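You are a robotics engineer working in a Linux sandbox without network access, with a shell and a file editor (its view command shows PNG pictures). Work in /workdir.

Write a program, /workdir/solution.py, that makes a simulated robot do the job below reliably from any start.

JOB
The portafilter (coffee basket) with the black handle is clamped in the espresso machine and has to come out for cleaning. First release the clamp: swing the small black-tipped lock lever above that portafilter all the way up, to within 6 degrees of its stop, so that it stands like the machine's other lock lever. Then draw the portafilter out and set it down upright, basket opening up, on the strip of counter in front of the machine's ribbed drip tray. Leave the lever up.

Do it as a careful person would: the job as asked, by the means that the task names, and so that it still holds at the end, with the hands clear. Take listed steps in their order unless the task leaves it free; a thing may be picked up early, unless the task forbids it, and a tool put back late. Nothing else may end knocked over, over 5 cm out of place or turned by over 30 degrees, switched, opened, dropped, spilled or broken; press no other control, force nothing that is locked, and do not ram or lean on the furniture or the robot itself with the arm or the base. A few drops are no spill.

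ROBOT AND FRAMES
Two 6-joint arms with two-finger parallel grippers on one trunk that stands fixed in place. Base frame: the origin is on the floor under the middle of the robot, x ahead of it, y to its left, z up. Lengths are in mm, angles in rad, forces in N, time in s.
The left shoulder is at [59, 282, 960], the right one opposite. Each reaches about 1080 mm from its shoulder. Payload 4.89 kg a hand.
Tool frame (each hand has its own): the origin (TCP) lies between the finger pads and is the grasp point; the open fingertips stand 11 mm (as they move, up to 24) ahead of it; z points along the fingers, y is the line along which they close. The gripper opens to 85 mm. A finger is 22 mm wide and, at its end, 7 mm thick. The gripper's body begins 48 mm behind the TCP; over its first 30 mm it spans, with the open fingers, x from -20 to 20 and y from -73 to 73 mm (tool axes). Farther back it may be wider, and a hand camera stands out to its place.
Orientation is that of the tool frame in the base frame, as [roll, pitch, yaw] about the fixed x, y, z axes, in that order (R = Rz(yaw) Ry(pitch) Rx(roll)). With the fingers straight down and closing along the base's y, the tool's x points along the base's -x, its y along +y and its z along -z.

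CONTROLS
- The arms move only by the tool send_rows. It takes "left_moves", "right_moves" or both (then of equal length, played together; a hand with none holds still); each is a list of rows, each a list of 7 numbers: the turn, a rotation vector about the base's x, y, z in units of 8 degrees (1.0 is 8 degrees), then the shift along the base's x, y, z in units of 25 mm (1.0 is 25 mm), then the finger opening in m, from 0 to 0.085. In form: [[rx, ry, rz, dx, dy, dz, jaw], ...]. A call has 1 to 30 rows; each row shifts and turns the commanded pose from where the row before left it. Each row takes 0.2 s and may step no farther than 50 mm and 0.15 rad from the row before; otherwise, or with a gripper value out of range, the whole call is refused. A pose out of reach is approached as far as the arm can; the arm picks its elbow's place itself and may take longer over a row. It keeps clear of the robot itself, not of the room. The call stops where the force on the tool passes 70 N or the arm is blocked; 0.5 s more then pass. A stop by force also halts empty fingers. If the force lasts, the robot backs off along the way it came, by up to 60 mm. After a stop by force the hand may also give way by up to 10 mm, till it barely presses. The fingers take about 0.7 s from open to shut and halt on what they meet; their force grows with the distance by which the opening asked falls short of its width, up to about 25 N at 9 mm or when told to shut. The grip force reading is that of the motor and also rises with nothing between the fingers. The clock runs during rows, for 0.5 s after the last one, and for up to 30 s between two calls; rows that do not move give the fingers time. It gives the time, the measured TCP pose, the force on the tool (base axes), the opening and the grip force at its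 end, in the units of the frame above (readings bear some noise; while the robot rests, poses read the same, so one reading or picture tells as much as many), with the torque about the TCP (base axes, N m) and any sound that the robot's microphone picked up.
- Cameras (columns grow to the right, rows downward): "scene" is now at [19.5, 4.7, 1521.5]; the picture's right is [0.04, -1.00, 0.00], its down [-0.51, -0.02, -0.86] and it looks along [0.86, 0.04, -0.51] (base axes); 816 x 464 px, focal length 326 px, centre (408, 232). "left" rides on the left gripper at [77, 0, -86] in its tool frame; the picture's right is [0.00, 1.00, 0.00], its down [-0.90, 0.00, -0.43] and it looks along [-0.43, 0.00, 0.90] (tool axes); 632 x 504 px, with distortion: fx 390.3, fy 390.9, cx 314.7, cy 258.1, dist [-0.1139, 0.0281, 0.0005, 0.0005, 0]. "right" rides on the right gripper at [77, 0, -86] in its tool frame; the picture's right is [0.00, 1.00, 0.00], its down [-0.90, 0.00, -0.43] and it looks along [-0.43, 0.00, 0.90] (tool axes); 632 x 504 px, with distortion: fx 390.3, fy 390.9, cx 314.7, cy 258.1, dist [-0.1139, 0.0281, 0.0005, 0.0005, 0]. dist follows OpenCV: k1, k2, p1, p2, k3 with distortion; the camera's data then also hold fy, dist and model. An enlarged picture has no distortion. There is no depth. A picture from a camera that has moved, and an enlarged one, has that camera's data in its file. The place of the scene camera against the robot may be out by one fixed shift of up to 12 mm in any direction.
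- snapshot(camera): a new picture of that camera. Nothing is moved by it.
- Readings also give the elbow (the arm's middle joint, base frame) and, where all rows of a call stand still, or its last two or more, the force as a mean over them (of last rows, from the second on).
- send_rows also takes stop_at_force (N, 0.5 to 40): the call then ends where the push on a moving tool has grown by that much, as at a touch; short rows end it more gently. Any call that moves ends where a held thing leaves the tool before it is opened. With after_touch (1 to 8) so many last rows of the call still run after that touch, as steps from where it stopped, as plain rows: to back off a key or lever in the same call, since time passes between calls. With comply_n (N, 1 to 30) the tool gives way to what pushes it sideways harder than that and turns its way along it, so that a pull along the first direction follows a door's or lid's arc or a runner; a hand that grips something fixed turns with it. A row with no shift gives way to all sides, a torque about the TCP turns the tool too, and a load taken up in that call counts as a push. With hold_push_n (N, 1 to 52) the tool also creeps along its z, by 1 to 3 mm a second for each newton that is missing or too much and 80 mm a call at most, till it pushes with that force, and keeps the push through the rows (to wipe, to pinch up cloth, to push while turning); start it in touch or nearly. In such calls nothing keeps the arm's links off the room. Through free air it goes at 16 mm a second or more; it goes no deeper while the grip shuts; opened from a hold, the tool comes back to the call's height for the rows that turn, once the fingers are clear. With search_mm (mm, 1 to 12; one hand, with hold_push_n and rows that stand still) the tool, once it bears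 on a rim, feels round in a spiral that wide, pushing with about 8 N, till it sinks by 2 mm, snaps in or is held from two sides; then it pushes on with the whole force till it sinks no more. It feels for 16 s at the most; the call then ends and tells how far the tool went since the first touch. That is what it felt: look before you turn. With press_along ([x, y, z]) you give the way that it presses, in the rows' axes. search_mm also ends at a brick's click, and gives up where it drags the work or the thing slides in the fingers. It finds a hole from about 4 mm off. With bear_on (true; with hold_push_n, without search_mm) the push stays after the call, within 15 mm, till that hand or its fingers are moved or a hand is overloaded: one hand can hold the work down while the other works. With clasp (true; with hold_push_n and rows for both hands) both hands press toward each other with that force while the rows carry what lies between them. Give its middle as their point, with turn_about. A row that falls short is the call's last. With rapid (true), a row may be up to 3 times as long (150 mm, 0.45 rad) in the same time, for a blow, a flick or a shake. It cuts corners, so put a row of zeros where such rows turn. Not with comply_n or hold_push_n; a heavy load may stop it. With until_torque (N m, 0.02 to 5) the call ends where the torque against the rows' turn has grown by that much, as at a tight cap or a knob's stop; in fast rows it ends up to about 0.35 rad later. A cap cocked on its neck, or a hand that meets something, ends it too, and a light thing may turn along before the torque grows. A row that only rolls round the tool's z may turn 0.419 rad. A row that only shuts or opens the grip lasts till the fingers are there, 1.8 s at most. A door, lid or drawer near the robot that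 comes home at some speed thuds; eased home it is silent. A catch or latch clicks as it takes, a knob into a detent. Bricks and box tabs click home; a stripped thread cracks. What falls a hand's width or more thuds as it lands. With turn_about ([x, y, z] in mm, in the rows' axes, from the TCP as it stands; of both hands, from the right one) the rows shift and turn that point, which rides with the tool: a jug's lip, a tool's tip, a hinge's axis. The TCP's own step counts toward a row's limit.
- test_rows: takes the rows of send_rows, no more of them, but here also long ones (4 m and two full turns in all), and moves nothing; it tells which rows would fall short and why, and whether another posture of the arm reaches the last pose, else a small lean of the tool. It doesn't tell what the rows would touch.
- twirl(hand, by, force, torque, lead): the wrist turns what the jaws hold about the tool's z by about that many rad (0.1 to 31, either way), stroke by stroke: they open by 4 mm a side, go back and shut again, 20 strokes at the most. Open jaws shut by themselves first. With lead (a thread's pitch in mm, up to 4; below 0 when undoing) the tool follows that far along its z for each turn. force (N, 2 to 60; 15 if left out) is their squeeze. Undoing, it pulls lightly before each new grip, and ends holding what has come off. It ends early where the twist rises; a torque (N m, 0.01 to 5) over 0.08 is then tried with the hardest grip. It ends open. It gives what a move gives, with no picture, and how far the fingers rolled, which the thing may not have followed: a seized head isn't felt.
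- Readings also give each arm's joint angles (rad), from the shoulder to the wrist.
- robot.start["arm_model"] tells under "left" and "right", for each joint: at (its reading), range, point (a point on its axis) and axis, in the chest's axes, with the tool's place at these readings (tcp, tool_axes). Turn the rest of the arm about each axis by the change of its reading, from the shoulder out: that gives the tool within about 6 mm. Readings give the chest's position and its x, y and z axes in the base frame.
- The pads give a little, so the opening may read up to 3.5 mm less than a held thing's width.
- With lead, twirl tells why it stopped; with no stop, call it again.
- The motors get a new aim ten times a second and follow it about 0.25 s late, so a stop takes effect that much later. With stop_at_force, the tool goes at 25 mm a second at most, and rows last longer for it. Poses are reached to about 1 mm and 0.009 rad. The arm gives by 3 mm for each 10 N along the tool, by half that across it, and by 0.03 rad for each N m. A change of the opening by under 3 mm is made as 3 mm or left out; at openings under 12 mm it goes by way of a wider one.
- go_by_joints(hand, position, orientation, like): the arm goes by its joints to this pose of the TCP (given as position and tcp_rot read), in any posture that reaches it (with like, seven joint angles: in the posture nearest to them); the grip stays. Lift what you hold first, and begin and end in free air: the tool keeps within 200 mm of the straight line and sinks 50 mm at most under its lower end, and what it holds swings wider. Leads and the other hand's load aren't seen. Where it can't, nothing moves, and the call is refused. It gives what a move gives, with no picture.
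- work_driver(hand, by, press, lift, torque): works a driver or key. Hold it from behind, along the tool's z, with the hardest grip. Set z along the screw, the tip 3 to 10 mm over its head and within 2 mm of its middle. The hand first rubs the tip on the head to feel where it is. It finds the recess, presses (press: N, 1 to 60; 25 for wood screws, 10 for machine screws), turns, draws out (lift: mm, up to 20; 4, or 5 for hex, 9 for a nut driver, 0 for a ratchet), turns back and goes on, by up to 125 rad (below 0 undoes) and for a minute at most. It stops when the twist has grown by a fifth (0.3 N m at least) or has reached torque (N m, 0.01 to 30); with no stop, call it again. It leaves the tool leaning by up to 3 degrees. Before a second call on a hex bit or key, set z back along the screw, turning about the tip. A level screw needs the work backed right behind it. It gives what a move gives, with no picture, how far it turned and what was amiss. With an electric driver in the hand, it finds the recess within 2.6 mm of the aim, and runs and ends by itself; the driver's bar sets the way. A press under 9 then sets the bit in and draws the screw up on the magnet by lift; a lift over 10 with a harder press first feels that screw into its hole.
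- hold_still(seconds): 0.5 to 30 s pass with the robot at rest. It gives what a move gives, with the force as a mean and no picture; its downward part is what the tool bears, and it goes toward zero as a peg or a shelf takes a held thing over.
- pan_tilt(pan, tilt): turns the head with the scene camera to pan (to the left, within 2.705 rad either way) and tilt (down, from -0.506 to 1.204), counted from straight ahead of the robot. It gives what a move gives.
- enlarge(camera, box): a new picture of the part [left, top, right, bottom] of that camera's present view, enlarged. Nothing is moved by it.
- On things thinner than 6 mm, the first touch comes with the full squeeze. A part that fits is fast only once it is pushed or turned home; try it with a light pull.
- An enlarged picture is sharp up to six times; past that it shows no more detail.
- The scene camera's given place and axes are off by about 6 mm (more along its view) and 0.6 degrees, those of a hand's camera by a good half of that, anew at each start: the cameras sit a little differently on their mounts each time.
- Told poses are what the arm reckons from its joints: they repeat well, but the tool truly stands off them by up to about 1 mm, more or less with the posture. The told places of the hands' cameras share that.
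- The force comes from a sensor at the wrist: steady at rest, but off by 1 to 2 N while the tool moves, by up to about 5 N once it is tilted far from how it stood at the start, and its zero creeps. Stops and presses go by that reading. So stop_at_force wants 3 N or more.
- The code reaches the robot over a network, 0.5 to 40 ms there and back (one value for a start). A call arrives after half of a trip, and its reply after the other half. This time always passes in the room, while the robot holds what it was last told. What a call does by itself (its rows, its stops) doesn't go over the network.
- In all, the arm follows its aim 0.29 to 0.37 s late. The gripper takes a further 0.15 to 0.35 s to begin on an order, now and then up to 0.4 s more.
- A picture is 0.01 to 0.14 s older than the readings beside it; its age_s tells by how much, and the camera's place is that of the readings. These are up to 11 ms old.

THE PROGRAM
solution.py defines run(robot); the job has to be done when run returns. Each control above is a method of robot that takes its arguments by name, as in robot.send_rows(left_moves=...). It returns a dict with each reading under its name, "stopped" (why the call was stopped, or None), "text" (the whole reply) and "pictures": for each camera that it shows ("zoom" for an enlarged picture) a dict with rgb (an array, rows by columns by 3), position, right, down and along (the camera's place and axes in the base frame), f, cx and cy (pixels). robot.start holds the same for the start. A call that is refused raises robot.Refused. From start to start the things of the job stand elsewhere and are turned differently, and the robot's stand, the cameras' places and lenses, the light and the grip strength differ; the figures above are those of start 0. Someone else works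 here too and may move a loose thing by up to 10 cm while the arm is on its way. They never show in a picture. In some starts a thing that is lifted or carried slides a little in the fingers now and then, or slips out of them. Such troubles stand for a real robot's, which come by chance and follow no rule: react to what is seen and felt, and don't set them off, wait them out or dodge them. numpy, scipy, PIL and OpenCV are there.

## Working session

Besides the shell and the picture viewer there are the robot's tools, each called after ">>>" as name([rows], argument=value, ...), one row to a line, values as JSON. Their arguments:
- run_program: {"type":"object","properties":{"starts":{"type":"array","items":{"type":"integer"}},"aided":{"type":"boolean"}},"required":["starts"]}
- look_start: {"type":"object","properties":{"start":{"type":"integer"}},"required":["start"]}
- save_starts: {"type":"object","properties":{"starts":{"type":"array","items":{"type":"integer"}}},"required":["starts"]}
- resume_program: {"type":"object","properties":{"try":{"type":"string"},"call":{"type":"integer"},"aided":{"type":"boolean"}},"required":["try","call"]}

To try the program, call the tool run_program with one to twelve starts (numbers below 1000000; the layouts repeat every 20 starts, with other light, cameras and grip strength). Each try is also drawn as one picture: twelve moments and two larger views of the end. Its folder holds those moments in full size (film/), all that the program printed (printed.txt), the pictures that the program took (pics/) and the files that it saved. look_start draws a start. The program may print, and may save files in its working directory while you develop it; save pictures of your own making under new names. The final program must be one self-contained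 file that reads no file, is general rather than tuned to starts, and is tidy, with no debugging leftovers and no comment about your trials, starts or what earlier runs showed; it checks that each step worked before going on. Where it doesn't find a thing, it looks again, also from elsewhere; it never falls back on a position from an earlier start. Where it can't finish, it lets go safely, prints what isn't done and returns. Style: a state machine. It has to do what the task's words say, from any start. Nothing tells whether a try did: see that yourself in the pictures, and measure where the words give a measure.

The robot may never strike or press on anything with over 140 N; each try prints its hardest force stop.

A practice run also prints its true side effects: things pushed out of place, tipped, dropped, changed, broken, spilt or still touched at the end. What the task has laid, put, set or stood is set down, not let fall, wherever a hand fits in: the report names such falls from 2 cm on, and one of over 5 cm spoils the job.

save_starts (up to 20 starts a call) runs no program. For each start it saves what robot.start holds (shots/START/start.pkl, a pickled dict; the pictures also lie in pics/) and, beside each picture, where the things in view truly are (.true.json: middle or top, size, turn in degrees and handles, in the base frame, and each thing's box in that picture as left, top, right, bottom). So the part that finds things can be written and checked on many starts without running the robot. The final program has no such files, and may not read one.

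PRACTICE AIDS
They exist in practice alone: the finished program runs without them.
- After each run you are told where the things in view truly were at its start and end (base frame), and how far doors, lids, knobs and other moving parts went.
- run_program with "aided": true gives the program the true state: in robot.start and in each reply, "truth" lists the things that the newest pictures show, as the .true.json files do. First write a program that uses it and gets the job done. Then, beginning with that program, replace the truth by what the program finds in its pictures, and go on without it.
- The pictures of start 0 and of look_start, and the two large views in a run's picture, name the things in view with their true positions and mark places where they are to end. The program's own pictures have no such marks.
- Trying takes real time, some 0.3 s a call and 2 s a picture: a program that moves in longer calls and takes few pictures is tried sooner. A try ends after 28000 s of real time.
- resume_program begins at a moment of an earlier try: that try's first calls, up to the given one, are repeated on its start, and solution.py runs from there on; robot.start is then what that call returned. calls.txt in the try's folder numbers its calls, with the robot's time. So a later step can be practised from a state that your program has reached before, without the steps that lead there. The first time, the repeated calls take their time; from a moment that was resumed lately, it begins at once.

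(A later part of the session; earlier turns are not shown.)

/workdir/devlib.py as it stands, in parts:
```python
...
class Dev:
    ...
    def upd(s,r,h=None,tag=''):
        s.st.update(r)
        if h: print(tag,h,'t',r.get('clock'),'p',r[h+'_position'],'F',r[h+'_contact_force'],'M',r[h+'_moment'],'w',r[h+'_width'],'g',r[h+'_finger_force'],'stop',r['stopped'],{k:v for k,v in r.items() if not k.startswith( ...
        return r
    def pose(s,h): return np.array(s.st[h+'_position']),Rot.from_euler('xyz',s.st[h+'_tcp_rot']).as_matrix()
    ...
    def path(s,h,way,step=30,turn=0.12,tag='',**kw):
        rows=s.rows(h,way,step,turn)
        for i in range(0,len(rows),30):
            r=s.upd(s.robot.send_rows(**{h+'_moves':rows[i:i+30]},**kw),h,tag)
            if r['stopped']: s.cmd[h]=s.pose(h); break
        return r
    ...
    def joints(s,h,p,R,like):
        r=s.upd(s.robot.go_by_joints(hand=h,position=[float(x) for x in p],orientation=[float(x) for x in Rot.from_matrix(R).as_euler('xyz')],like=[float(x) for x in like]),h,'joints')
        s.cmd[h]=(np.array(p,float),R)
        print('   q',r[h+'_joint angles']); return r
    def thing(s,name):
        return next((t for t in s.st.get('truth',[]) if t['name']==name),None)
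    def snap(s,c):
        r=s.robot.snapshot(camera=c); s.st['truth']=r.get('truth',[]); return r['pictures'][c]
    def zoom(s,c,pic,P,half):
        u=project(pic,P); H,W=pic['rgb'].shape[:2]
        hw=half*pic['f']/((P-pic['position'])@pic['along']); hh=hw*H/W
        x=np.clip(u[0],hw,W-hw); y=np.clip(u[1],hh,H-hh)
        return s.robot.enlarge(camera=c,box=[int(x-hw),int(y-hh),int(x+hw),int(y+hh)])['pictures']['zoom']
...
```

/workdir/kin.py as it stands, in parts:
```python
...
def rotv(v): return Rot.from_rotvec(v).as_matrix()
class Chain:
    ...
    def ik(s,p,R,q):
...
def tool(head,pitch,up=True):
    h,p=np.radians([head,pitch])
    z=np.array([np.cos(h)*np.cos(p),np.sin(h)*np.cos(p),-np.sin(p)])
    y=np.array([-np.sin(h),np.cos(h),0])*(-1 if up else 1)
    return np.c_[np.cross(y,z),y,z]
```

```bash
cd /workdir; cp solution.py aided_v1.py; for t in LEVER1 LEVER2 DOWN; do grep -h "^$t" runs/008_start*/log.txt | cut -c1-118 | sed 's/right t [0-9.]* //'; done; for d in runs/008_start*; do echo $d $(grep PF $d/log.txt | sed 's/.*]), //; s/, \[.*//' | tr '\n' '|') $(grep -h '^C[1-4]' $d/log.txt | sed 's/.* w //; s/ stop None {} \[\]//' | tr '\n' '|'); done; grep -A22 '^clock' runs/008_start0/log.txt | grep -v left_ | cut -c1-200
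```

```text
LEVER1 p [592.9, -115.2, 1264.2] F [-2.7, -2.7, -0.5] M [0.06, 0.05, 0.46] w 0.0 g 20.8 stop None {} []
LEVER1 p [542.9, -64.9, 1263.4] F [5.8, 1.2, -3.4] M [0.04, -0.17, -0.22] w 0.0 g 20.9 stop None {} []
LEVER1 p [543.3, -15.0, 1263.8] F [-2.5, -1.1, -1.9] M [-0.01, 0.12, 0.12] w 0.0 g 23.2 stop None {} []
LEVER1 p [643.0, -14.5, 1263.4] F [1.2, -1.2, -1.7] M [-0.12, -0.04, 0.32] w 0.0 g 15.5 stop None {} []
LEVER1 p [643.5, -114.2, 1263.9] F [-2.9, -0.9, -2.3] M [0.06, -0.05, 0.15] w 0.0 g 29.3 stop None {} []
LEVER1 p [543.1, -14.4, 1264.1] F [-2.1, 5.9, 0.7] M [-0.01, 0.33, -0.8] w 0.0 g 13.5 stop None {} []
LEVER1 p [593.2, -14.6, 1263.8] F [-2.6, -2.0, -0.1] M [-0.09, 0.26, 0.29] w 0.0 g 35.3 stop None {} []
LEVER1 p [593.3, -14.5, 1264.2] F [1.5, 1.8, -5.6] M [0.13, -0.6, -0.21] w 0.0 g 17.1 stop None {} []
LEVER1 p [543.0, -115.0, 1263.4] F [2.1, -4.8, 1.9] M [0.11, 0.17, 0.55] w 0.0 g 22.0 stop None {} []
LEVER1 p [593.6, -65.3, 1264.2] F [-0.4, 3.9, -4.5] M [0.08, -0.28, -0.52] w 0.0 g 17.4 stop None {} []
LEVER1 p [592.8, -64.7, 1263.9] F [2.1, 4.0, -1.1] M [-0.07, -0.26, -0.54] w 0.0 g 21.0 stop None {} []
LEVER1 p [543.0, -64.6, 1263.1] F [1.0, 6.0, 0.9] M [0.13, 0.59, -0.78] w 0.0 g 20.3 stop None {} []
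LEVER2 p [594.5, -114.5, 1320.8] F [-1.7, -2.8, -1.5] M [0.07, 0.0, 0.47] w 0.0 g 15.5 stop stopped in ro
LEVER2 p [544.4, -64.8, 1321.0] F [6.1, 1.9, -4.3] M [0.04, -0.13, -0.27] w 0.0 g 20.3 stop stopped in ro
LEVER2 p [544.3, -14.7, 1320.4] F [-1.5, -0.7, -2.3] M [-0.02, 0.1, 0.12] w 0.0 g 23.1 stop stopped in ro
LEVER2 p [644.9, -14.9, 1321.2] F [0.7, -2.3, -2.3] M [-0.12, -0.04, 0.4] w 0.0 g 15.6 stop stopped in ro
LEVER2 p [645.0, -114.9, 1320.7] F [-2.3, -0.5, -2.6] M [0.07, 0.08, 0.1] w 0.0 g 30.0 stop stopped in ro
LEVER2 p [544.3, -14.8, 1320.5] F [-2.4, 6.5, -0.1] M [-0.03, 0.44, -0.87] w 0.0 g 12.8 stop stopped in r
LEVER2 p [594.5, -14.9, 1320.1] F [-1.5, -0.9, -0.4] M [-0.11, 0.31, 0.26] w 0.0 g 33.9 stop stopped in r
LEVER2 p [594.0, -14.2, 1319.9] F [1.5, 1.1, -6.2] M [0.13, -0.58, -0.15] w 0.0 g 16.5 stop stopped in ro
LEVER2 p [544.4, -115.1, 1320.3] F [1.6, -4.2, -2.1] M [0.1, 0.25, 0.52] w 0.0 g 21.8 stop stopped in row
LEVER2 p [595.0, -65.0, 1320.8] F [0.1, 3.8, -5.1] M [0.08, -0.15, -0.52] w 0.0 g 17.1 stop stopped in ro
LEVER2 p [595.0, -64.8, 1321.3] F [3.2, 3.9, -3.7] M [-0.09, -0.16, -0.49] w 0.0 g 20.9 stop stopped in r
LEVER2 p [544.3, -64.8, 1321.1] F [2.0, 5.8, 1.0] M [0.14, 0.67, -0.75] w 0.0 g 15.1 stop stopped in row 
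DOWN p [484.8, 79.4, 1008.1] F [0.0, -2.5, 0.9] M [-0.01, -0.01, 0.08] w 25.3 g 24.5 stop stopped in row 
DOWN p [435.2, 130.2, 1002.4] F [0.0, 0.4, 2.0] M [-0.4, 0.16, -0.09] w 25.2 g 30.1 stop stopped in row 2
DOWN p [434.7, 179.3, 999.4] F [0.4, 0.8, 0.1] M [-0.08, 0.15, -0.09] w 25.2 g 32.5 stop stopped in row 2
DOWN p [534.7, 179.4, 1005.8] F [0.2, -1.0, 1.9] M [-0.3, 0.05, 0.09] w 25.2 g 24.5 stop stopped in row 1
DOWN p [534.7, 80.0, 1000.6] F [-2.8, -2.2, -0.8] M [-0.02, 0.0, -0.32] w 25.3 g 40.6 stop stopped in row
DOWN p [435.2, 180.0, 1008.6] F [-3.7, 0.1, 1.0] M [-0.22, -0.05, -0.42] w 25.2 g 23.1 stop stopped in ro
DOWN p [484.9, 180.5, 1003.8] F [2.5, 0.7, 1.4] M [-0.37, 0.32, 0.25] w 25.2 g 43.8 stop stopped in row 1
DOWN p [484.6, 179.1, 1002.7] F [-0.9, 2.0, -2.2] M [0.47, -0.21, -0.2] w 25.2 g 26.4 stop stopped in row
DOWN p [434.2, 79.5, 999.8] F [1.0, -2.2, 1.3] M [0.09, 0.03, 0.14] w 25.3 g 31.7 stop stopped in row 20 
DOWN p [484.6, 129.7, 1000.3] F [-1.8, 0.0, 0.7] M [0.13, -0.13, -0.2] w 25.2 g 26.5 stop stopped in row 
DOWN p [485.1, 129.9, 1003.0] F [1.8, 7.6, -3.2] M [-0.17, -0.13, -0.22] w 25.2 g 30.6 stop stopped in ro
DOWN p [435.2, 129.7, 1000.7] F [2.8, 1.8, 1.2] M [0.08, 0.17, 0.22] w 25.2 g 25.2 stop stopped in row 20
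runs/008_start0 -90.0, 9|-80.0, 9|-40.0, 9|-26.0, 9|-24.0, 9|-25.0, 2|-25.0, 0|-25.0, 0| 25.3 g 24.1|25.3 g 24.7|25.3 g 24.4|25.3 g 24.7|
runs/008_start1 -90.0, 0|-80.0, 0|-40.0, 0|-26.0, 0|-24.0, 0|-24.0, 1|-24.0, 0|-24.0, 0| 25.2 g 30.7|25.2 g 30.6|25.2 g 30.8|25.2 g 30.8|
runs/008_start10 -90.0, 1|-80.0, 2|-40.0, 1|-26.0, 1|-24.0, 1|-24.0, 4|-24.0, 0|-24.0, 0| 25.2 g 32.3|25.2 g 32.5|25.2 g 32.6|25.2 g 32.3|
runs/008_start11 -90.0, 4|-80.0, 4|-40.0, 5|-26.0, 5|-24.0, 5|-24.0, 1|-24.0, 0|-24.0, 0| 25.2 g 24.5|25.2 g 24.7|25.2 g 24.7|25.2 g 23.9|
runs/008_start15 -90.0, 0|-80.0, 0|-40.0, 0|-26.0, 0|-24.0, 0|-24.0, 3|-24.0, 0|-24.0, 0| 25.3 g 40.9|25.3 g 40.3|25.3 g 40.1|25.3 g 41.0|
runs/008_start2 -90.0, 8|-80.0, 8|-40.0, 8|-26.0, 8|-24.0, 8|-24.0, 1|-25.0, 0|-25.0, 0| 25.2 g 22.4|25.2 g 22.6|25.2 g 22.3|25.2 g 23.1|
runs/008_start3 -90.0, 0|-80.0, 1|-40.0, 1|-26.0, 1|-24.0, 1|-24.0, 0|-24.0, 0|-24.0, 0| 25.2 g 43.4|25.2 g 43.4|25.2 g 44.0|25.2 g 43.6|
runs/008_start5 -90.0, 3|-80.0, 3|-40.0, 6|-26.0, 7|-24.0, 6|-24.0, 4|-25.0, 0|-25.0, 0| 25.2 g 26.9|25.2 g 26.9|25.2 g 26.4|25.2 g 27.0|
runs/008_start6 -90.0, 2|-80.0, 2|-40.0, 2|-26.0, 2|-24.0, 2|-24.0, 3|-24.0, 0|-24.0, 0| 25.3 g 31.9|25.3 g 31.9|25.3 g 31.8|25.3 g 32.2|
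runs/008_start7 -90.0, 1|-80.0, 1|-40.0, 1|-26.0, 2|-24.0, 1|-24.0, 3|-24.0, 0|-24.0, 0| 25.2 g 27.1|25.2 g 26.5|25.2 g 26.8|25.2 g 26.2|
runs/008_start8 -90.0, 0|-80.0, 0|-40.0, 0|-26.0, 0|-24.0, 0|-24.0, 1|-24.0, 0|-24.0, 0| 25.2 g 31.0|25.2 g 30.5|25.2 g 30.5|25.2 g 30.6|
runs/008_start9 -90.0, 1|-80.0, 1|-40.0, 1|-26.0, 1|-24.0, 1|-24.0, 3|-24.0, 0|-24.0, 0| 25.2 g 24.6|25.2 g 24.6|25.2 g 24.3|25.2 g 24.3|
clock: 36.1
right_position: [536.4, -114.9, 1194.2]
right_tcp_rot: [-3.134, -1.128, -0.012]
right_contact_force: [-0.6, -1.8, 0.3]
right_mean force: [-0.7, -1.56, 0.51]
right_moment: [0.19, 0.21, 0.25]
right_width: 25.3
right_finger_force: 24.5
right_joint angles: [0.529, 0.077, 0.0, 1.489, -0.508, -2.047, 0.251]
right_elbow: [85.1, -397.0, 1383.8]
chest position: [0.2, 0.1, 960.0]
chest axes: [[1.0, 0.0, -0.0001], [0.0, 1.0, 0.0], [0.0001, 0.0, 1.0]]
head pan, tilt: [0.045, 0.534]
C1 right t 38.3 p [521.4, -99.8, 1109.5] F [-1.2, -2.3, 0.9] M [0.13, 0.23, 0.28] w 25.3 g 24.1 stop None {} []
```

```bash
cd /workdir; cat > solution.py <<'EOF'
import sys; sys.path.insert(0,'/workdir')
from devlib import *
def run(robot):
    out=sys.stdout; sys.stdout=open('log.txt','w')
    try: go(robot)
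    finally: sys.stdout.close(); sys.stdout=out
def go(robot):
    d=Dev(robot); data=[]
    piv=np.array(d.thing('right group lock lever')['pivot']); O=piv+[0,125,0]
    def show(tag,c='right'):
        pic=d.snap(c); data.append(dict(tag=tag,cam=c,pic=pic,tool=d.pose('right'),O=O,pf=d.thing('black portafilter'),lever=d.thing('right group lock lever'),width=d.st['right_width']))
        pickle.dump(data,open('data.pkl','wb')); return pic
    d.go('left',[300,420,1400])
    d.go('right',[280,-370,1330])
    d.upd(robot.pan_tilt(pan=float(np.arctan2(O[1],O[0])),tilt=0.5))
    pic=show('scene','scene')
    z=d.zoom('scene',pic,O+[-50,0,-120],480); data.append(dict(data[-1],tag='zoom',pic=z))
    c=d.ch['right']
    p=O+[-240,-170,-50]; R=tool(15,0)
    d.joints('right',p,R,c.ik(p,R,[0.5,-0.3,0,1.5,-0.8,-1.57,0])); show('v1')
    roll=lambda a:rotv([0,0,np.radians(a)])
    d.go('right',O+[-200,-125,-60],tool(5,0)@roll(60)); show('v2')
    d.go('right',O+[-200,-125,-60],tool(5,0)@roll(-60)); show('v3')
    d.go('right',O+[-200,-230,-80],tool(40,8)); show('v4')
    d.go('right',O+[-190,-40,-80],tool(-20,5)); show('v5')
    d.jaw['right']=0
    def at(a,r=84,off=24):
        a=np.radians(a); return piv+[-r*np.cos(a),0,r*np.sin(a)-off]
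    d.path('right',[(at(-31)+[-70,0,-12],tool(0,0)),(at(-31)+[0,0,-12],None)],step=20)
    d.path('right',[(at(a),None) for a in range(-31,30,6)],step=5,stop_at_force=12,tag='LEVER2')
    p=d.pose('right')[0]
    d.path('right',[(p+[-8,0,-15],None),(p+[-70,0,-25],None)],step=15)
    d.jaw['right']=85
    d.go('right',O+[-200,-200,-60],tool(25,0)); show('up')
    R=tool(0,25); g=piv+[-20,0,-126]-12*R[:,2]
    d.go('right',g+[-130,0,0],R); show('pre')
EOF
```

```text
(no output)
```

>>> run_program(starts=[26,30,31,35,40,47], aided=true)

```text
start 26: the program ran to its end; ended at 37 s after 22 calls; force stops 0; side effects: none; picture: runs/009_start26/film.png
truly, at the start (base frame, mm): right group lock lever middle [577.0, -115.0, 1287.0], turned to 55.0 degrees (shut 0.0, open 55.0); black portafilter middle [631.0, -115.0, 1187.0], turned -90.0 degrees; coffee station edge top [465.0, 30.0, 980.0], turned -90.0 degrees; left group lock lever middle [574.0, 135.0, 1336.0], turned to 0.0 degrees (shut 0.0, open 55.0); left long key middle [621.0, 135.0, 1390.0], slid to -0.0 (shut 0.0, open 4.0); left flush key middle [621.0, 102.0, 1390.0], slid to -0.0 (shut 0.0, open 4.0); left short key middle [621.0, 168.0, 1390.0], slid to -0.0 (shut 0.0, open 4.0); steam wand middle [578.0, -270.0, 1370.0], slid to 0.0 (shut 0.0, open 105.0); right flush key middle [621.0, -148.0, 1390.0], slid to -0.0 (shut 0.0, open 4.0); steam knob middle [615.0, -270.0, 1395.0], turned to 0.0 degrees (shut 0.0, open 90.0); right long key middle [621.0, -115.0, 1390.0], slid to -0.0 (shut 0.0, open 4.0); hot water knob middle [616.0, 290.0, 1395.0], turned to 0.0 degrees (shut 0.0, open 90.0); right short key middle [621.0, -82.0, 1390.0], slid to -0.0 (shut 0.0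, open 4.0); cappuccino cup middle [699.0, 70.0, 1491.0], turned 180.0 degrees; cappuccino cup middle [699.0, 185.0, 1491.0], turned 180.0 degrees; espresso cup middle [699.0, -205.0, 1486.0], turned 180.0 degrees
truly, at the end (base frame, mm): right group lock lever middle [574.0, -115.0, 1336.0], turned to 0.0 degrees (shut 0.0, open 55.0); black portafilter middle [631.0, -115.0, 1187.0], turned -90.0 degrees; coffee station edge top [465.0, 30.0, 980.0], turned -90.0 degrees; right group piston middle [690.0, -115.0, 1234.0], slid to 0.0 (shut 0.0, open 28.0); right long key middle [621.0, -115.0, 1390.0], slid to -0.0 (shut 0.0, open 4.0); right short key middle [621.0, -82.0, 1390.0], slid to -0.0 (shut 0.0, open 4.0); right flush key middle [621.0, -148.0, 1390.0], slid to -0.0 (shut 0.0, open 4.0); steam wand middle [578.0, -270.0, 1370.0], slid to 0.0 (shut 0.0, open 105.0); steel milk jug middle [459.0, -326.0, 1030.0], turned 20.0 degrees; steam knob middle [615.0, -270.0, 1395.0], turned to 0.0 degrees (shut 0.0, open 90.0); left group lock lever middle [574.0, 135.0, 1336.0], turned to 0.0 degrees (shut 0.0, open 55.0); left flush key middle [621.0, 102.0, 1390.0], slid to -0.0 (shut 0.0, open 4.0); left group piston middle [690.0, 135.0, 1234.0], slid to 0.0 (shut 0.0, open 28.0); hot water knob middle [616.0, 290.0, 1395.0], turned to 0.0 degrees (shut 0.0, open 90.0); left long key middle [621.0, 135.0, 1390.0], slid to -0.0 (shut 0.0, open 4.0); left short key middle [621.0, 168.0, 1390.0], slid to -0.0 (shut 0.0, open 4.0)
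truly, parts that move: right group lock lever turns from 0 (shut) to 55 (open) degrees: 55 at the start, -0 to 55 on the way, 0 at the end; left group lock lever turns from 0 (shut) to 55 (open) degrees: 0 at the start, 0 to 0 on the way, 0 at the end; left long key slides from 0 (shut) to 4 (open) mm: -0 at the start, -0 to -0 on the way, -0 at the end; left flush key slides from 0 (shut) to 4 (open) mm: -0 at the start, -0 to -0 on the way, -0 at the end; left short key slides from 0 (shut) to 4 (open) mm: -0 at the start, -0 to -0 on the way, -0 at the end; steam wand slides from 0 (shut) to 105 (open) mm: 0 at the start, 0 to 0 on the way, 0 at the end; right flush key slides from 0 (shut) to 4 (open) mm: -0 at the start, -0 to -0 on the way, -0 at the end; steam knob turns from 0 (shut) to 90 (open) degrees: 0 at the start, 0 to 0 on the way, 0 at the end
solution.py:5: UserWarning: Gimbal lock detected. Setting third angle to zero since it is not possible to uniquely determine all angles.
  try: go(robot)

start 30: the program ran to its end; ended at 37 s after 22 calls; force stops 0; side effects: none; picture: runs/009_start30/film.png
truly, at the start (base frame, mm): right group lock lever middle [577.0, -15.0, 1287.0], turned to 55.0 degrees (shut 0.0, open 55.0); black portafilter middle [631.0, -15.0, 1187.0], turned -90.0 degrees; coffee station edge top [465.0, 130.0, 980.0], turned -90.0 degrees; steam wand middle [578.0, -170.0, 1370.0], slid to 0.0 (shut 0.0, open 105.0); left group lock lever middle [574.0, 235.0, 1336.0], turned to 0.0 degrees (shut 0.0, open 55.0); steam knob middle [615.0, -170.0, 1395.0], turned to 0.0 degrees (shut 0.0, open 90.0); left flush key middle [621.0, 202.0, 1390.0], slid to -0.0 (shut 0.0, open 4.0); left long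 key middle [621.0, 235.0, 1390.0], slid to -0.0 (shut 0.0, open 4.0); right short key middle [621.0, 18.0, 1390.0], slid to -0.0 (shut 0.0, open 4.0); left short key middle [621.0, 268.0, 1390.0], slid to -0.0 (shut 0.0, open 4.0); right flush key middle [621.0, -48.0, 1390.0], slid to -0.0 (shut 0.0, open 4.0); right long key middle [621.0, -15.0, 1390.0], slid to -0.0 (shut 0.0, open 4.0); cappuccino cup middle [699.0, 170.0, 1491.0], turned 180.0 degrees; espresso cup middle [699.0, 69.0, 1486.0], turned 180.0 degrees; espresso cup middle [699.0, -105.0, 1486.0], turned 180.0 degrees; hot water knob middle [616.0, 390.0, 1395.0], turned to 0.0 degrees (shut 0.0, open 90.0)
truly, at the end (base frame, mm): right group lock lever middle [574.0, -15.0, 1336.0], turned to 0.0 degrees (shut 0.0, open 55.0); black portafilter middle [631.0, -15.0, 1187.0], turned -90.0 degrees; coffee station edge top [465.0, 130.0, 980.0], turned -90.0 degrees; right group piston middle [690.0, -15.0, 1234.0], slid to 0.0 (shut 0.0, open 28.0); right long key middle [621.0, -15.0, 1390.0], slid to -0.0 (shut 0.0, open 4.0); right short key middle [621.0, 18.0, 1390.0], slid to -0.0 (shut 0.0, open 4.0); right flush key middle [621.0, -48.0, 1390.0], slid to -0.0 (shut 0.0, open 4.0); steam wand middle [578.0, -170.0, 1370.0], slid to 0.0 (shut 0.0, open 105.0); steel milk jug middle [459.0, -226.0, 1030.0], turned 20.0 degrees; steam knob middle [615.0, -170.0, 1395.0], turned to 0.0 degrees (shut 0.0, open 90.0); left group lock lever middle [574.0, 235.0, 1336.0], turned to 0.0 degrees (shut 0.0, open 55.0); hot water knob middle [616.0, 390.0, 1395.0], turned to 0.0 degrees (shut 0.0, open 90.0); left flush key middle [621.0, 202.0, 1390.0], slid to -0.0 (shut 0.0, open 4.0); left group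 piston middle [690.0, 235.0, 1234.0], slid to 0.0 (shut 0.0, open 28.0); left short key middle [621.0, 268.0, 1390.0], slid to -0.0 (shut 0.0, open 4.0); left long key middle [621.0, 235.0, 1390.0], slid to -0.0 (shut 0.0, open 4.0)
truly, parts that move: right group lock lever turns from 0 (shut) to 55 (open) degrees: 55 at the start, -0 to 55 on the way, 0 at the end; steam wand slides from 0 (shut) to 105 (open) mm: 0 at the start, 0 to 0 on the way, 0 at the end; left group lock lever turns from 0 (shut) to 55 (open) degrees: 0 at the start, 0 to 0 on the way, 0 at the end; steam knob turns from 0 (shut) to 90 (open) degrees: 0 at the start, 0 to 0 on the way, 0 at the end; left flush key slides from 0 (shut) to 4 (open) mm: -0 at the start, -0 to -0 on the way, -0 at the end; left long key slides from 0 (shut) to 4 (open) mm: -0 at the start, -0 to -0 on the way, -0 at the end; right short key slides from 0 (shut) to 4 (open) mm: -0 at the start, -0 to -0 on the way, -0 at the end; left short key slides from 0 (shut) to 4 (open) mm: -0 at the start, -0 to -0 on the way, -0 at the end
solution.py:5: UserWarning: Gimbal lock detected. Setting third angle to zero since it is not possible to uniquely determine all angles.
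  try: go(robot)

start 31: the program ran to its end; ended at 36 s after 22 calls; force stops 0; side effects: none; picture: runs/009_start31/film.png
truly, at the start (base frame, mm): right group lock lever middle [677.0, -15.0, 1287.0], turned to 55.0 degrees (shut 0.0, open 55.0); black portafilter middle [731.0, -15.0, 1187.0], turned -90.0 degrees; coffee station edge top [565.0, 130.0, 980.0], turned -90.0 degrees; steam wand middle [678.0, -170.0, 1370.0], slid to 0.0 (shut 0.0, open 105.0); left group lock lever middle [674.0, 235.0, 1336.0], turned to 0.0 degrees (shut 0.0, open 55.0); steam knob middle [715.0, -170.0, 1395.0], turned to 0.0 degrees (shut 0.0, open 90.0); left flush key middle [721.0, 202.0, 1390.0], slid to -0.0 (shut 0.0, open 4.0); left long key middle [721.0, 235.0, 1390.0], slid to -0.0 (shut 0.0, open 4.0); right flush key middle [721.0, -48.0, 1390.0], slid to -0.0 (shut 0.0, open 4.0); left short key middle [721.0, 268.0, 1390.0], slid to -0.0 (shut 0.0, open 4.0); right long key middle [721.0, -15.0, 1390.0], slid to -0.0 (shut 0.0, open 4.0); right short key middle [721.0, 18.0, 1390.0], slid to -0.0 (shut 0.0, open 4.0); hot water knob middle [716.0, 390.0, 1395.0], turned to 0.0 degrees (shut 0.0, open 90.0); espresso cup middle [799.0, -105.0, 1486.0], turned 180.0 degrees
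truly, at the end (base frame, mm): right group lock lever middle [674.0, -15.0, 1336.0], turned to 0.0 degrees (shut 0.0, open 55.0); black portafilter middle [731.0, -15.0, 1187.0], turned -90.0 degrees; coffee station edge top [565.0, 130.0, 980.0], turned -90.0 degrees; right group piston middle [790.0, -15.0, 1234.0], slid to 0.0 (shut 0.0, open 28.0); right long key middle [721.0, -15.0, 1390.0], slid to -0.0 (shut 0.0, open 4.0); right short key middle [721.0, 18.0, 1390.0], slid to -0.0 (shut 0.0, open 4.0); right flush key middle [721.0, -48.0, 1390.0], slid to -0.0 (shut 0.0, open 4.0); steam wand middle [678.0, -170.0, 1370.0], slid to 0.0 (shut 0.0, open 105.0); steel milk jug middle [559.0, -226.0, 1030.0], turned 20.0 degrees; steam knob middle [715.0, -170.0, 1395.0], turned to 0.0 degrees (shut 0.0, open 90.0); left group lock lever middle [674.0, 235.0, 1336.0], turned to 0.0 degrees (shut 0.0, open 55.0); left flush key middle [721.0, 202.0, 1390.0], slid to -0.0 (shut 0.0, open 4.0); left group piston middle [790.0, 235.0, 1234.0], slid to 0.0 (shut 0.0, open 28.0); left long key middle [721.0, 235.0, 1390.0], slid to -0.0 (shut 0.0, open 4.0); left short key middle [721.0, 268.0, 1390.0], slid to -0.0 (shut 0.0, open 4.0); espresso cup middle [799.0, -18.0, 1486.0], turned 180.0 degrees
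truly, parts that move: right group lock lever turns from 0 (shut) to 55 (open) degrees: 55 at the start, -0 to 55 on the way, 0 at the end; steam wand slides from 0 (shut) to 105 (open) mm: 0 at the start, 0 to 0 on the way, 0 at the end; left group lock lever turns from 0 (shut) to 55 (open) degrees: 0 at the start, 0 to 0 on the way, 0 at the end; steam knob turns from 0 (shut) to 90 (open) degrees: 0 at the start, 0 to 0 on the way, 0 at the end; left flush key slides from 0 (shut) to 4 (open) mm: -0 at the start, -0 to -0 on the way, -0 at the end; left long key slides from 0 (shut) to 4 (open) mm: -0 at the start, -0 to -0 on the way, -0 at the end; right flush key slides from 0 (shut) to 4 (open) mm: -0 at the start, -0 to -0 on the way, -0 at the end; left short key slides from 0 (shut) to 4 (open) mm: -0 at the start, -0 to -0 on the way, -0 at the end
solution.py:5: UserWarning: Gimbal lock detected. Setting third angle to zero since it is not possible to uniquely determine all angles.
  try: go(robot)

start 35: the program ran to its end; ended at 37 s after 22 calls; force stops 0; side effects: none; picture: runs/009_start35/film.png
truly, at the start (base frame, mm): right group lock lever middle [677.0, -115.0, 1287.0], turned to 55.0 degrees (shut 0.0, open 55.0); black portafilter middle [731.0, -115.0, 1187.0], turned -90.0 degrees; coffee station edge top [565.0, 30.0, 980.0], turned -90.0 degrees; left group lock lever middle [674.0, 135.0, 1336.0], turned to 0.0 degrees (shut 0.0, open 55.0); steam wand middle [678.0, -270.0, 1370.0], slid to 0.0 (shut 0.0, open 105.0); left long key middle [721.0, 135.0, 1390.0], slid to -0.0 (shut 0.0, open 4.0); left short key middle [721.0, 168.0, 1390.0], slid to -0.0 (shut 0.0, open 4.0); left flush key middle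 [721.0, 102.0, 1390.0], slid to -0.0 (shut 0.0, open 4.0); right flush key middle [721.0, -148.0, 1390.0], slid to -0.0 (shut 0.0, open 4.0); right long key middle [721.0, -115.0, 1390.0], slid to -0.0 (shut 0.0, open 4.0); steam knob middle [715.0, -270.0, 1395.0], turned to 0.0 degrees (shut 0.0, open 90.0); right short key middle [721.0, -82.0, 1390.0], slid to -0.0 (shut 0.0, open 4.0); hot water knob middle [715.0, 290.0, 1395.0], turned to 0.0 degrees (shut 0.0, open 90.0); cappuccino cup middle [799.0, 185.0, 1491.0], turned -180.0 degrees
truly, at the end (base frame, mm): right group lock lever middle [674.0, -115.0, 1336.0], turned to 0.0 degrees (shut 0.0, open 55.0); black portafilter middle [731.0, -115.0, 1187.0], turned -90.0 degrees; coffee station edge top [565.0, 30.0, 980.0], turned -90.0 degrees; right group piston middle [790.0, -115.0, 1234.0], slid to 0.0 (shut 0.0, open 28.0); right long key middle [721.0, -115.0, 1390.0], slid to -0.0 (shut 0.0, open 4.0); right flush key middle [721.0, -148.0, 1390.0], slid to -0.0 (shut 0.0, open 4.0); right short key middle [721.0, -82.0, 1390.0], slid to -0.0 (shut 0.0, open 4.0); steam wand middle [678.0, -270.0, 1370.0], slid to 0.0 (shut 0.0, open 105.0); steel milk jug middle [559.0, -326.0, 1030.0], turned 20.0 degrees; steam knob middle [715.0, -270.0, 1395.0], turned to 0.0 degrees (shut 0.0, open 90.0); left group lock lever middle [674.0, 135.0, 1336.0], turned to 0.0 degrees (shut 0.0, open 55.0); left flush key middle [721.0, 102.0, 1390.0], slid to -0.0 (shut 0.0, open 4.0); left group piston middle [790.0, 135.0, 1234.0], slid to 0.0 (shut 0.0, open 28.0); left long key middle [721.0, 135.0, 1390.0], slid to -0.0 (shut 0.0, open 4.0); left short key middle [721.0, 168.0, 1390.0], slid to -0.0 (shut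 0.0, open 4.0); espresso cup middle [799.0, -118.0, 1486.0], turned -180.0 degrees
truly, parts that move: right group lock lever turns from 0 (shut) to 55 (open) degrees: 55 at the start, -0 to 55 on the way, 0 at the end; left group lock lever turns from 0 (shut) to 55 (open) degrees: 0 at the start, 0 to 0 on the way, 0 at the end; steam wand slides from 0 (shut) to 105 (open) mm: 0 at the start, 0 to 0 on the way, 0 at the end; left long key slides from 0 (shut) to 4 (open) mm: -0 at the start, -0 to -0 on the way, -0 at the end; left short key slides from 0 (shut) to 4 (open) mm: -0 at the start, -0 to -0 on the way, -0 at the end; left flush key slides from 0 (shut) to 4 (open) mm: -0 at the start, -0 to -0 on the way, -0 at the end; right flush key slides from 0 (shut) to 4 (open) mm: -0 at the start, -0 to -0 on the way, -0 at the end; right long key slides from 0 (shut) to 4 (open) mm: -0 at the start, -0 to -0 on the way, -0 at the end
solution.py:5: UserWarning: Gimbal lock detected. Setting third angle to zero since it is not possible to uniquely determine all angles.
  try: go(robot)

start 40: the program ran to its end; ended at 36 s after 22 calls; force stops 0; side effects: none; picture: runs/009_start40/film.png
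truly, at the start (base frame, mm): right group lock lever middle [627.0, -115.0, 1287.0], turned to 55.0 degrees (shut 0.0, open 55.0); black portafilter middle [681.0, -115.0, 1187.0], turned -90.0 degrees; coffee station edge top [515.0, 30.0, 980.0], turned -90.0 degrees; left group lock lever middle [624.0, 135.0, 1336.0], turned to 0.0 degrees (shut 0.0, open 55.0); hot water knob middle [666.0, 290.0, 1395.0], turned to 0.0 degrees (shut 0.0, open 90.0); left short key middle [671.0, 168.0, 1390.0], slid to -0.0 (shut 0.0, open 4.0); left long key middle [671.0, 135.0, 1390.0], slid to -0.0 (shut 0.0, open 4.0); left group piston middle [740.0, 135.0, 1234.0], slid to 0.0 (shut 0.0, open 28.0); left flush key middle [671.0, 102.0, 1390.0], slid to -0.0 (shut 0.0, open 4.0); steam wand middle [628.0, -270.0, 1370.0], slid to 0.0 (shut 0.0, open 105.0); steam knob middle [665.0, -270.0, 1395.0], turned to 0.0 degrees (shut 0.0, open 90.0); cappuccino cup middle [749.0, 300.0, 1491.0], turned 180.0 degrees; right flush key middle [671.0, -148.0, 1390.0], slid to -0.0 (shut 0.0, open 4.0); right long key middle [671.0, -115.0, 1390.0], slid to -0.0 (shut 0.0, open 4.0); cappuccino cup middle [749.0, 185.0, 1491.0], turned 180.0 degrees; right short key middle [671.0, -82.0, 1390.0], slid to -0.0 (shut 0.0, open 4.0)
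truly, at the end (base frame, mm): right group lock lever middle [624.0, -115.0, 1336.0], turned to 0.0 degrees (shut 0.0, open 55.0); black portafilter middle [681.0, -115.0, 1187.0], turned -90.0 degrees; coffee station edge top [515.0, 30.0, 980.0], turned -90.0 degrees; right group piston middle [740.0, -115.0, 1234.0], slid to 0.0 (shut 0.0, open 28.0); right long key middle [671.0, -115.0, 1390.0], slid to -0.0 (shut 0.0, open 4.0); right short key middle [671.0, -82.0, 1390.0], slid to -0.0 (shut 0.0, open 4.0); right flush key middle [671.0, -148.0, 1390.0], slid to -0.0 (shut 0.0, open 4.0); steam wand middle [628.0, -270.0, 1370.0], slid to 0.0 (shut 0.0, open 105.0); steel milk jug middle [509.0, -326.0, 1030.0], turned 20.0 degrees; steam knob middle [665.0, -270.0, 1395.0], turned to 0.0 degrees (shut 0.0, open 90.0); left group lock lever middle [624.0, 135.0, 1336.0], turned to 0.0 degrees (shut 0.0, open 55.0); left flush key middle [671.0, 102.0, 1390.0], slid to -0.0 (shut 0.0, open 4.0); left group piston middle [740.0, 135.0, 1234.0], slid to 0.0 (shut 0.0, open 28.0); left long key middle [671.0, 135.0, 1390.0], slid to -0.0 (shut 0.0, open 4.0); left short key middle [671.0, 168.0, 1390.0], slid to -0.0 (shut 0.0, open 4.0); espresso cup middle [749.0, -118.0, 1486.0], turned 180.0 degrees
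truly, parts that move: right group lock lever turns from 0 (shut) to 55 (open) degrees: 55 at the start, -0 to 55 on the way, 0 at the end; left group lock lever turns from 0 (shut) to 55 (open) degrees: 0 at the start, 0 to 0 on the way, 0 at the end; hot water knob turns from 0 (shut) to 90 (open) degrees: 0 at the start, 0 to 0 on the way, 0 at the end; left short key slides from 0 (shut) to 4 (open) mm: -0 at the start, -0 to -0 on the way, -0 at the end; left long key slides from 0 (shut) to 4 (open) mm: -0 at the start, -0 to -0 on the way, -0 at the end; left group piston slides from 0 (shut) to 28 (open) mm: 0 at the start, 0 to 0 on the way, 0 at the end; left flush key slides from 0 (shut) to 4 (open) mm: -0 at the start, -0 to -0 on the way, -0 at the end; steam wand slides from 0 (shut) to 105 (open) mm: 0 at the start, 0 to 0 on the way, 0 at the end
solution.py:5: UserWarning: Gimbal lock detected. Setting third angle to zero since it is not possible to uniquely determine all angles.
  try: go(robot)

start 47: the program ran to its end; ended at 36 s after 22 calls; force stops 0; side effects: none; picture: runs/009_start47/film.png
truly, at the start (base frame, mm): right group lock lever middle [627.0, -65.0, 1287.0], turned to 55.0 degrees (shut 0.0, open 55.0); black portafilter middle [681.0, -65.0, 1187.0], turned -90.0 degrees; coffee station edge top [515.0, 80.0, 980.0], turned -90.0 degrees; left group lock lever middle [624.0, 185.0, 1336.0], turned to 0.0 degrees (shut 0.0, open 55.0); steam wand middle [628.0, -220.0, 1370.0], slid to 0.0 (shut 0.0, open 105.0); left flush key middle [671.0, 152.0, 1390.0], slid to -0.0 (shut 0.0, open 4.0); left long key middle [671.0, 185.0, 1390.0], slid to -0.0 (shut 0.0, open 4.0); left short key middle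 [671.0, 218.0, 1390.0], slid to -0.0 (shut 0.0, open 4.0); steam knob middle [665.0, -220.0, 1395.0], turned to 0.0 degrees (shut 0.0, open 90.0); right flush key middle [671.0, -98.0, 1390.0], slid to -0.0 (shut 0.0, open 4.0); right short key middle [671.0, -32.0, 1390.0], slid to -0.0 (shut 0.0, open 4.0); right long key middle [671.0, -65.0, 1390.0], slid to -0.0 (shut 0.0, open 4.0); hot water knob middle [666.0, 340.0, 1395.0], turned to 0.0 degrees (shut 0.0, open 90.0); cappuccino cup middle [749.0, 120.0, 1491.0], turned 180.0 degrees; espresso cup middle [749.0, 19.0, 1486.0], turned 180.0 degrees; cappuccino cup middle [749.0, 235.0, 1491.0], turned 180.0 degrees
truly, at the end (base frame, mm): right group lock lever middle [624.0, -65.0, 1336.0], turned to 0.0 degrees (shut 0.0, open 55.0); black portafilter middle [681.0, -65.0, 1187.0], turned -90.0 degrees; coffee station edge top [515.0, 80.0, 980.0], turned -90.0 degrees; right group piston middle [740.0, -65.0, 1234.0], slid to 0.0 (shut 0.0, open 28.0); right long key middle [671.0, -65.0, 1390.0], slid to -0.0 (shut 0.0, open 4.0); right flush key middle [671.0, -98.0, 1390.0], slid to -0.0 (shut 0.0, open 4.0); right short key middle [671.0, -32.0, 1390.0], slid to -0.0 (shut 0.0, open 4.0); steam wand middle [628.0, -220.0, 1370.0], slid to 0.0 (shut 0.0, open 105.0); steel milk jug middle [509.0, -276.0, 1030.0], turned 20.0 degrees; steam knob middle [665.0, -220.0, 1395.0], turned to 0.0 degrees (shut 0.0, open 90.0); left group lock lever middle [624.0, 185.0, 1336.0], turned to 0.0 degrees (shut 0.0, open 55.0); left flush key middle [671.0, 152.0, 1390.0], slid to -0.0 (shut 0.0, open 4.0); left group piston middle [740.0, 185.0, 1234.0], slid to 0.0 (shut 0.0, open 28.0); left long key middle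 [671.0, 185.0, 1390.0], slid to -0.0 (shut 0.0, open 4.0); hot water knob middle [666.0, 340.0, 1395.0], turned to 0.0 degrees (shut 0.0, open 90.0); left short key middle [671.0, 218.0, 1390.0], slid to -0.0 (shut 0.0, open 4.0)
truly, parts that move: right group lock lever turns from 0 (shut) to 55 (open) degrees: 55 at the start, -0 to 55 on the way, 0 at the end; left group lock lever turns from 0 (shut) to 55 (open) degrees: 0 at the start, 0 to 0 on the way, 0 at the end; steam wand slides from 0 (shut) to 105 (open) mm: 0 at the start, 0 to 0 on the way, 0 at the end; left flush key slides from 0 (shut) to 4 (open) mm: -0 at the start, -0 to -0 on the way, -0 at the end; left long key slides from 0 (shut) to 4 (open) mm: -0 at the start, -0 to -0 on the way, -0 at the end; left short key slides from 0 (shut) to 4 (open) mm: -0 at the start, -0 to -0 on the way, -0 at the end; steam knob turns from 0 (shut) to 90 (open) degrees: 0 at the start, 0 to 0 on the way, 0 at the end; right flush key slides from 0 (shut) to 4 (open) mm: -0 at the start, -0 to -0 on the way, -0 at the end
solution.py:5: UserWarning: Gimbal lock detected. Setting third angle to zero since it is not possible to uniquely determine all angles.
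  try: go(robot)
```

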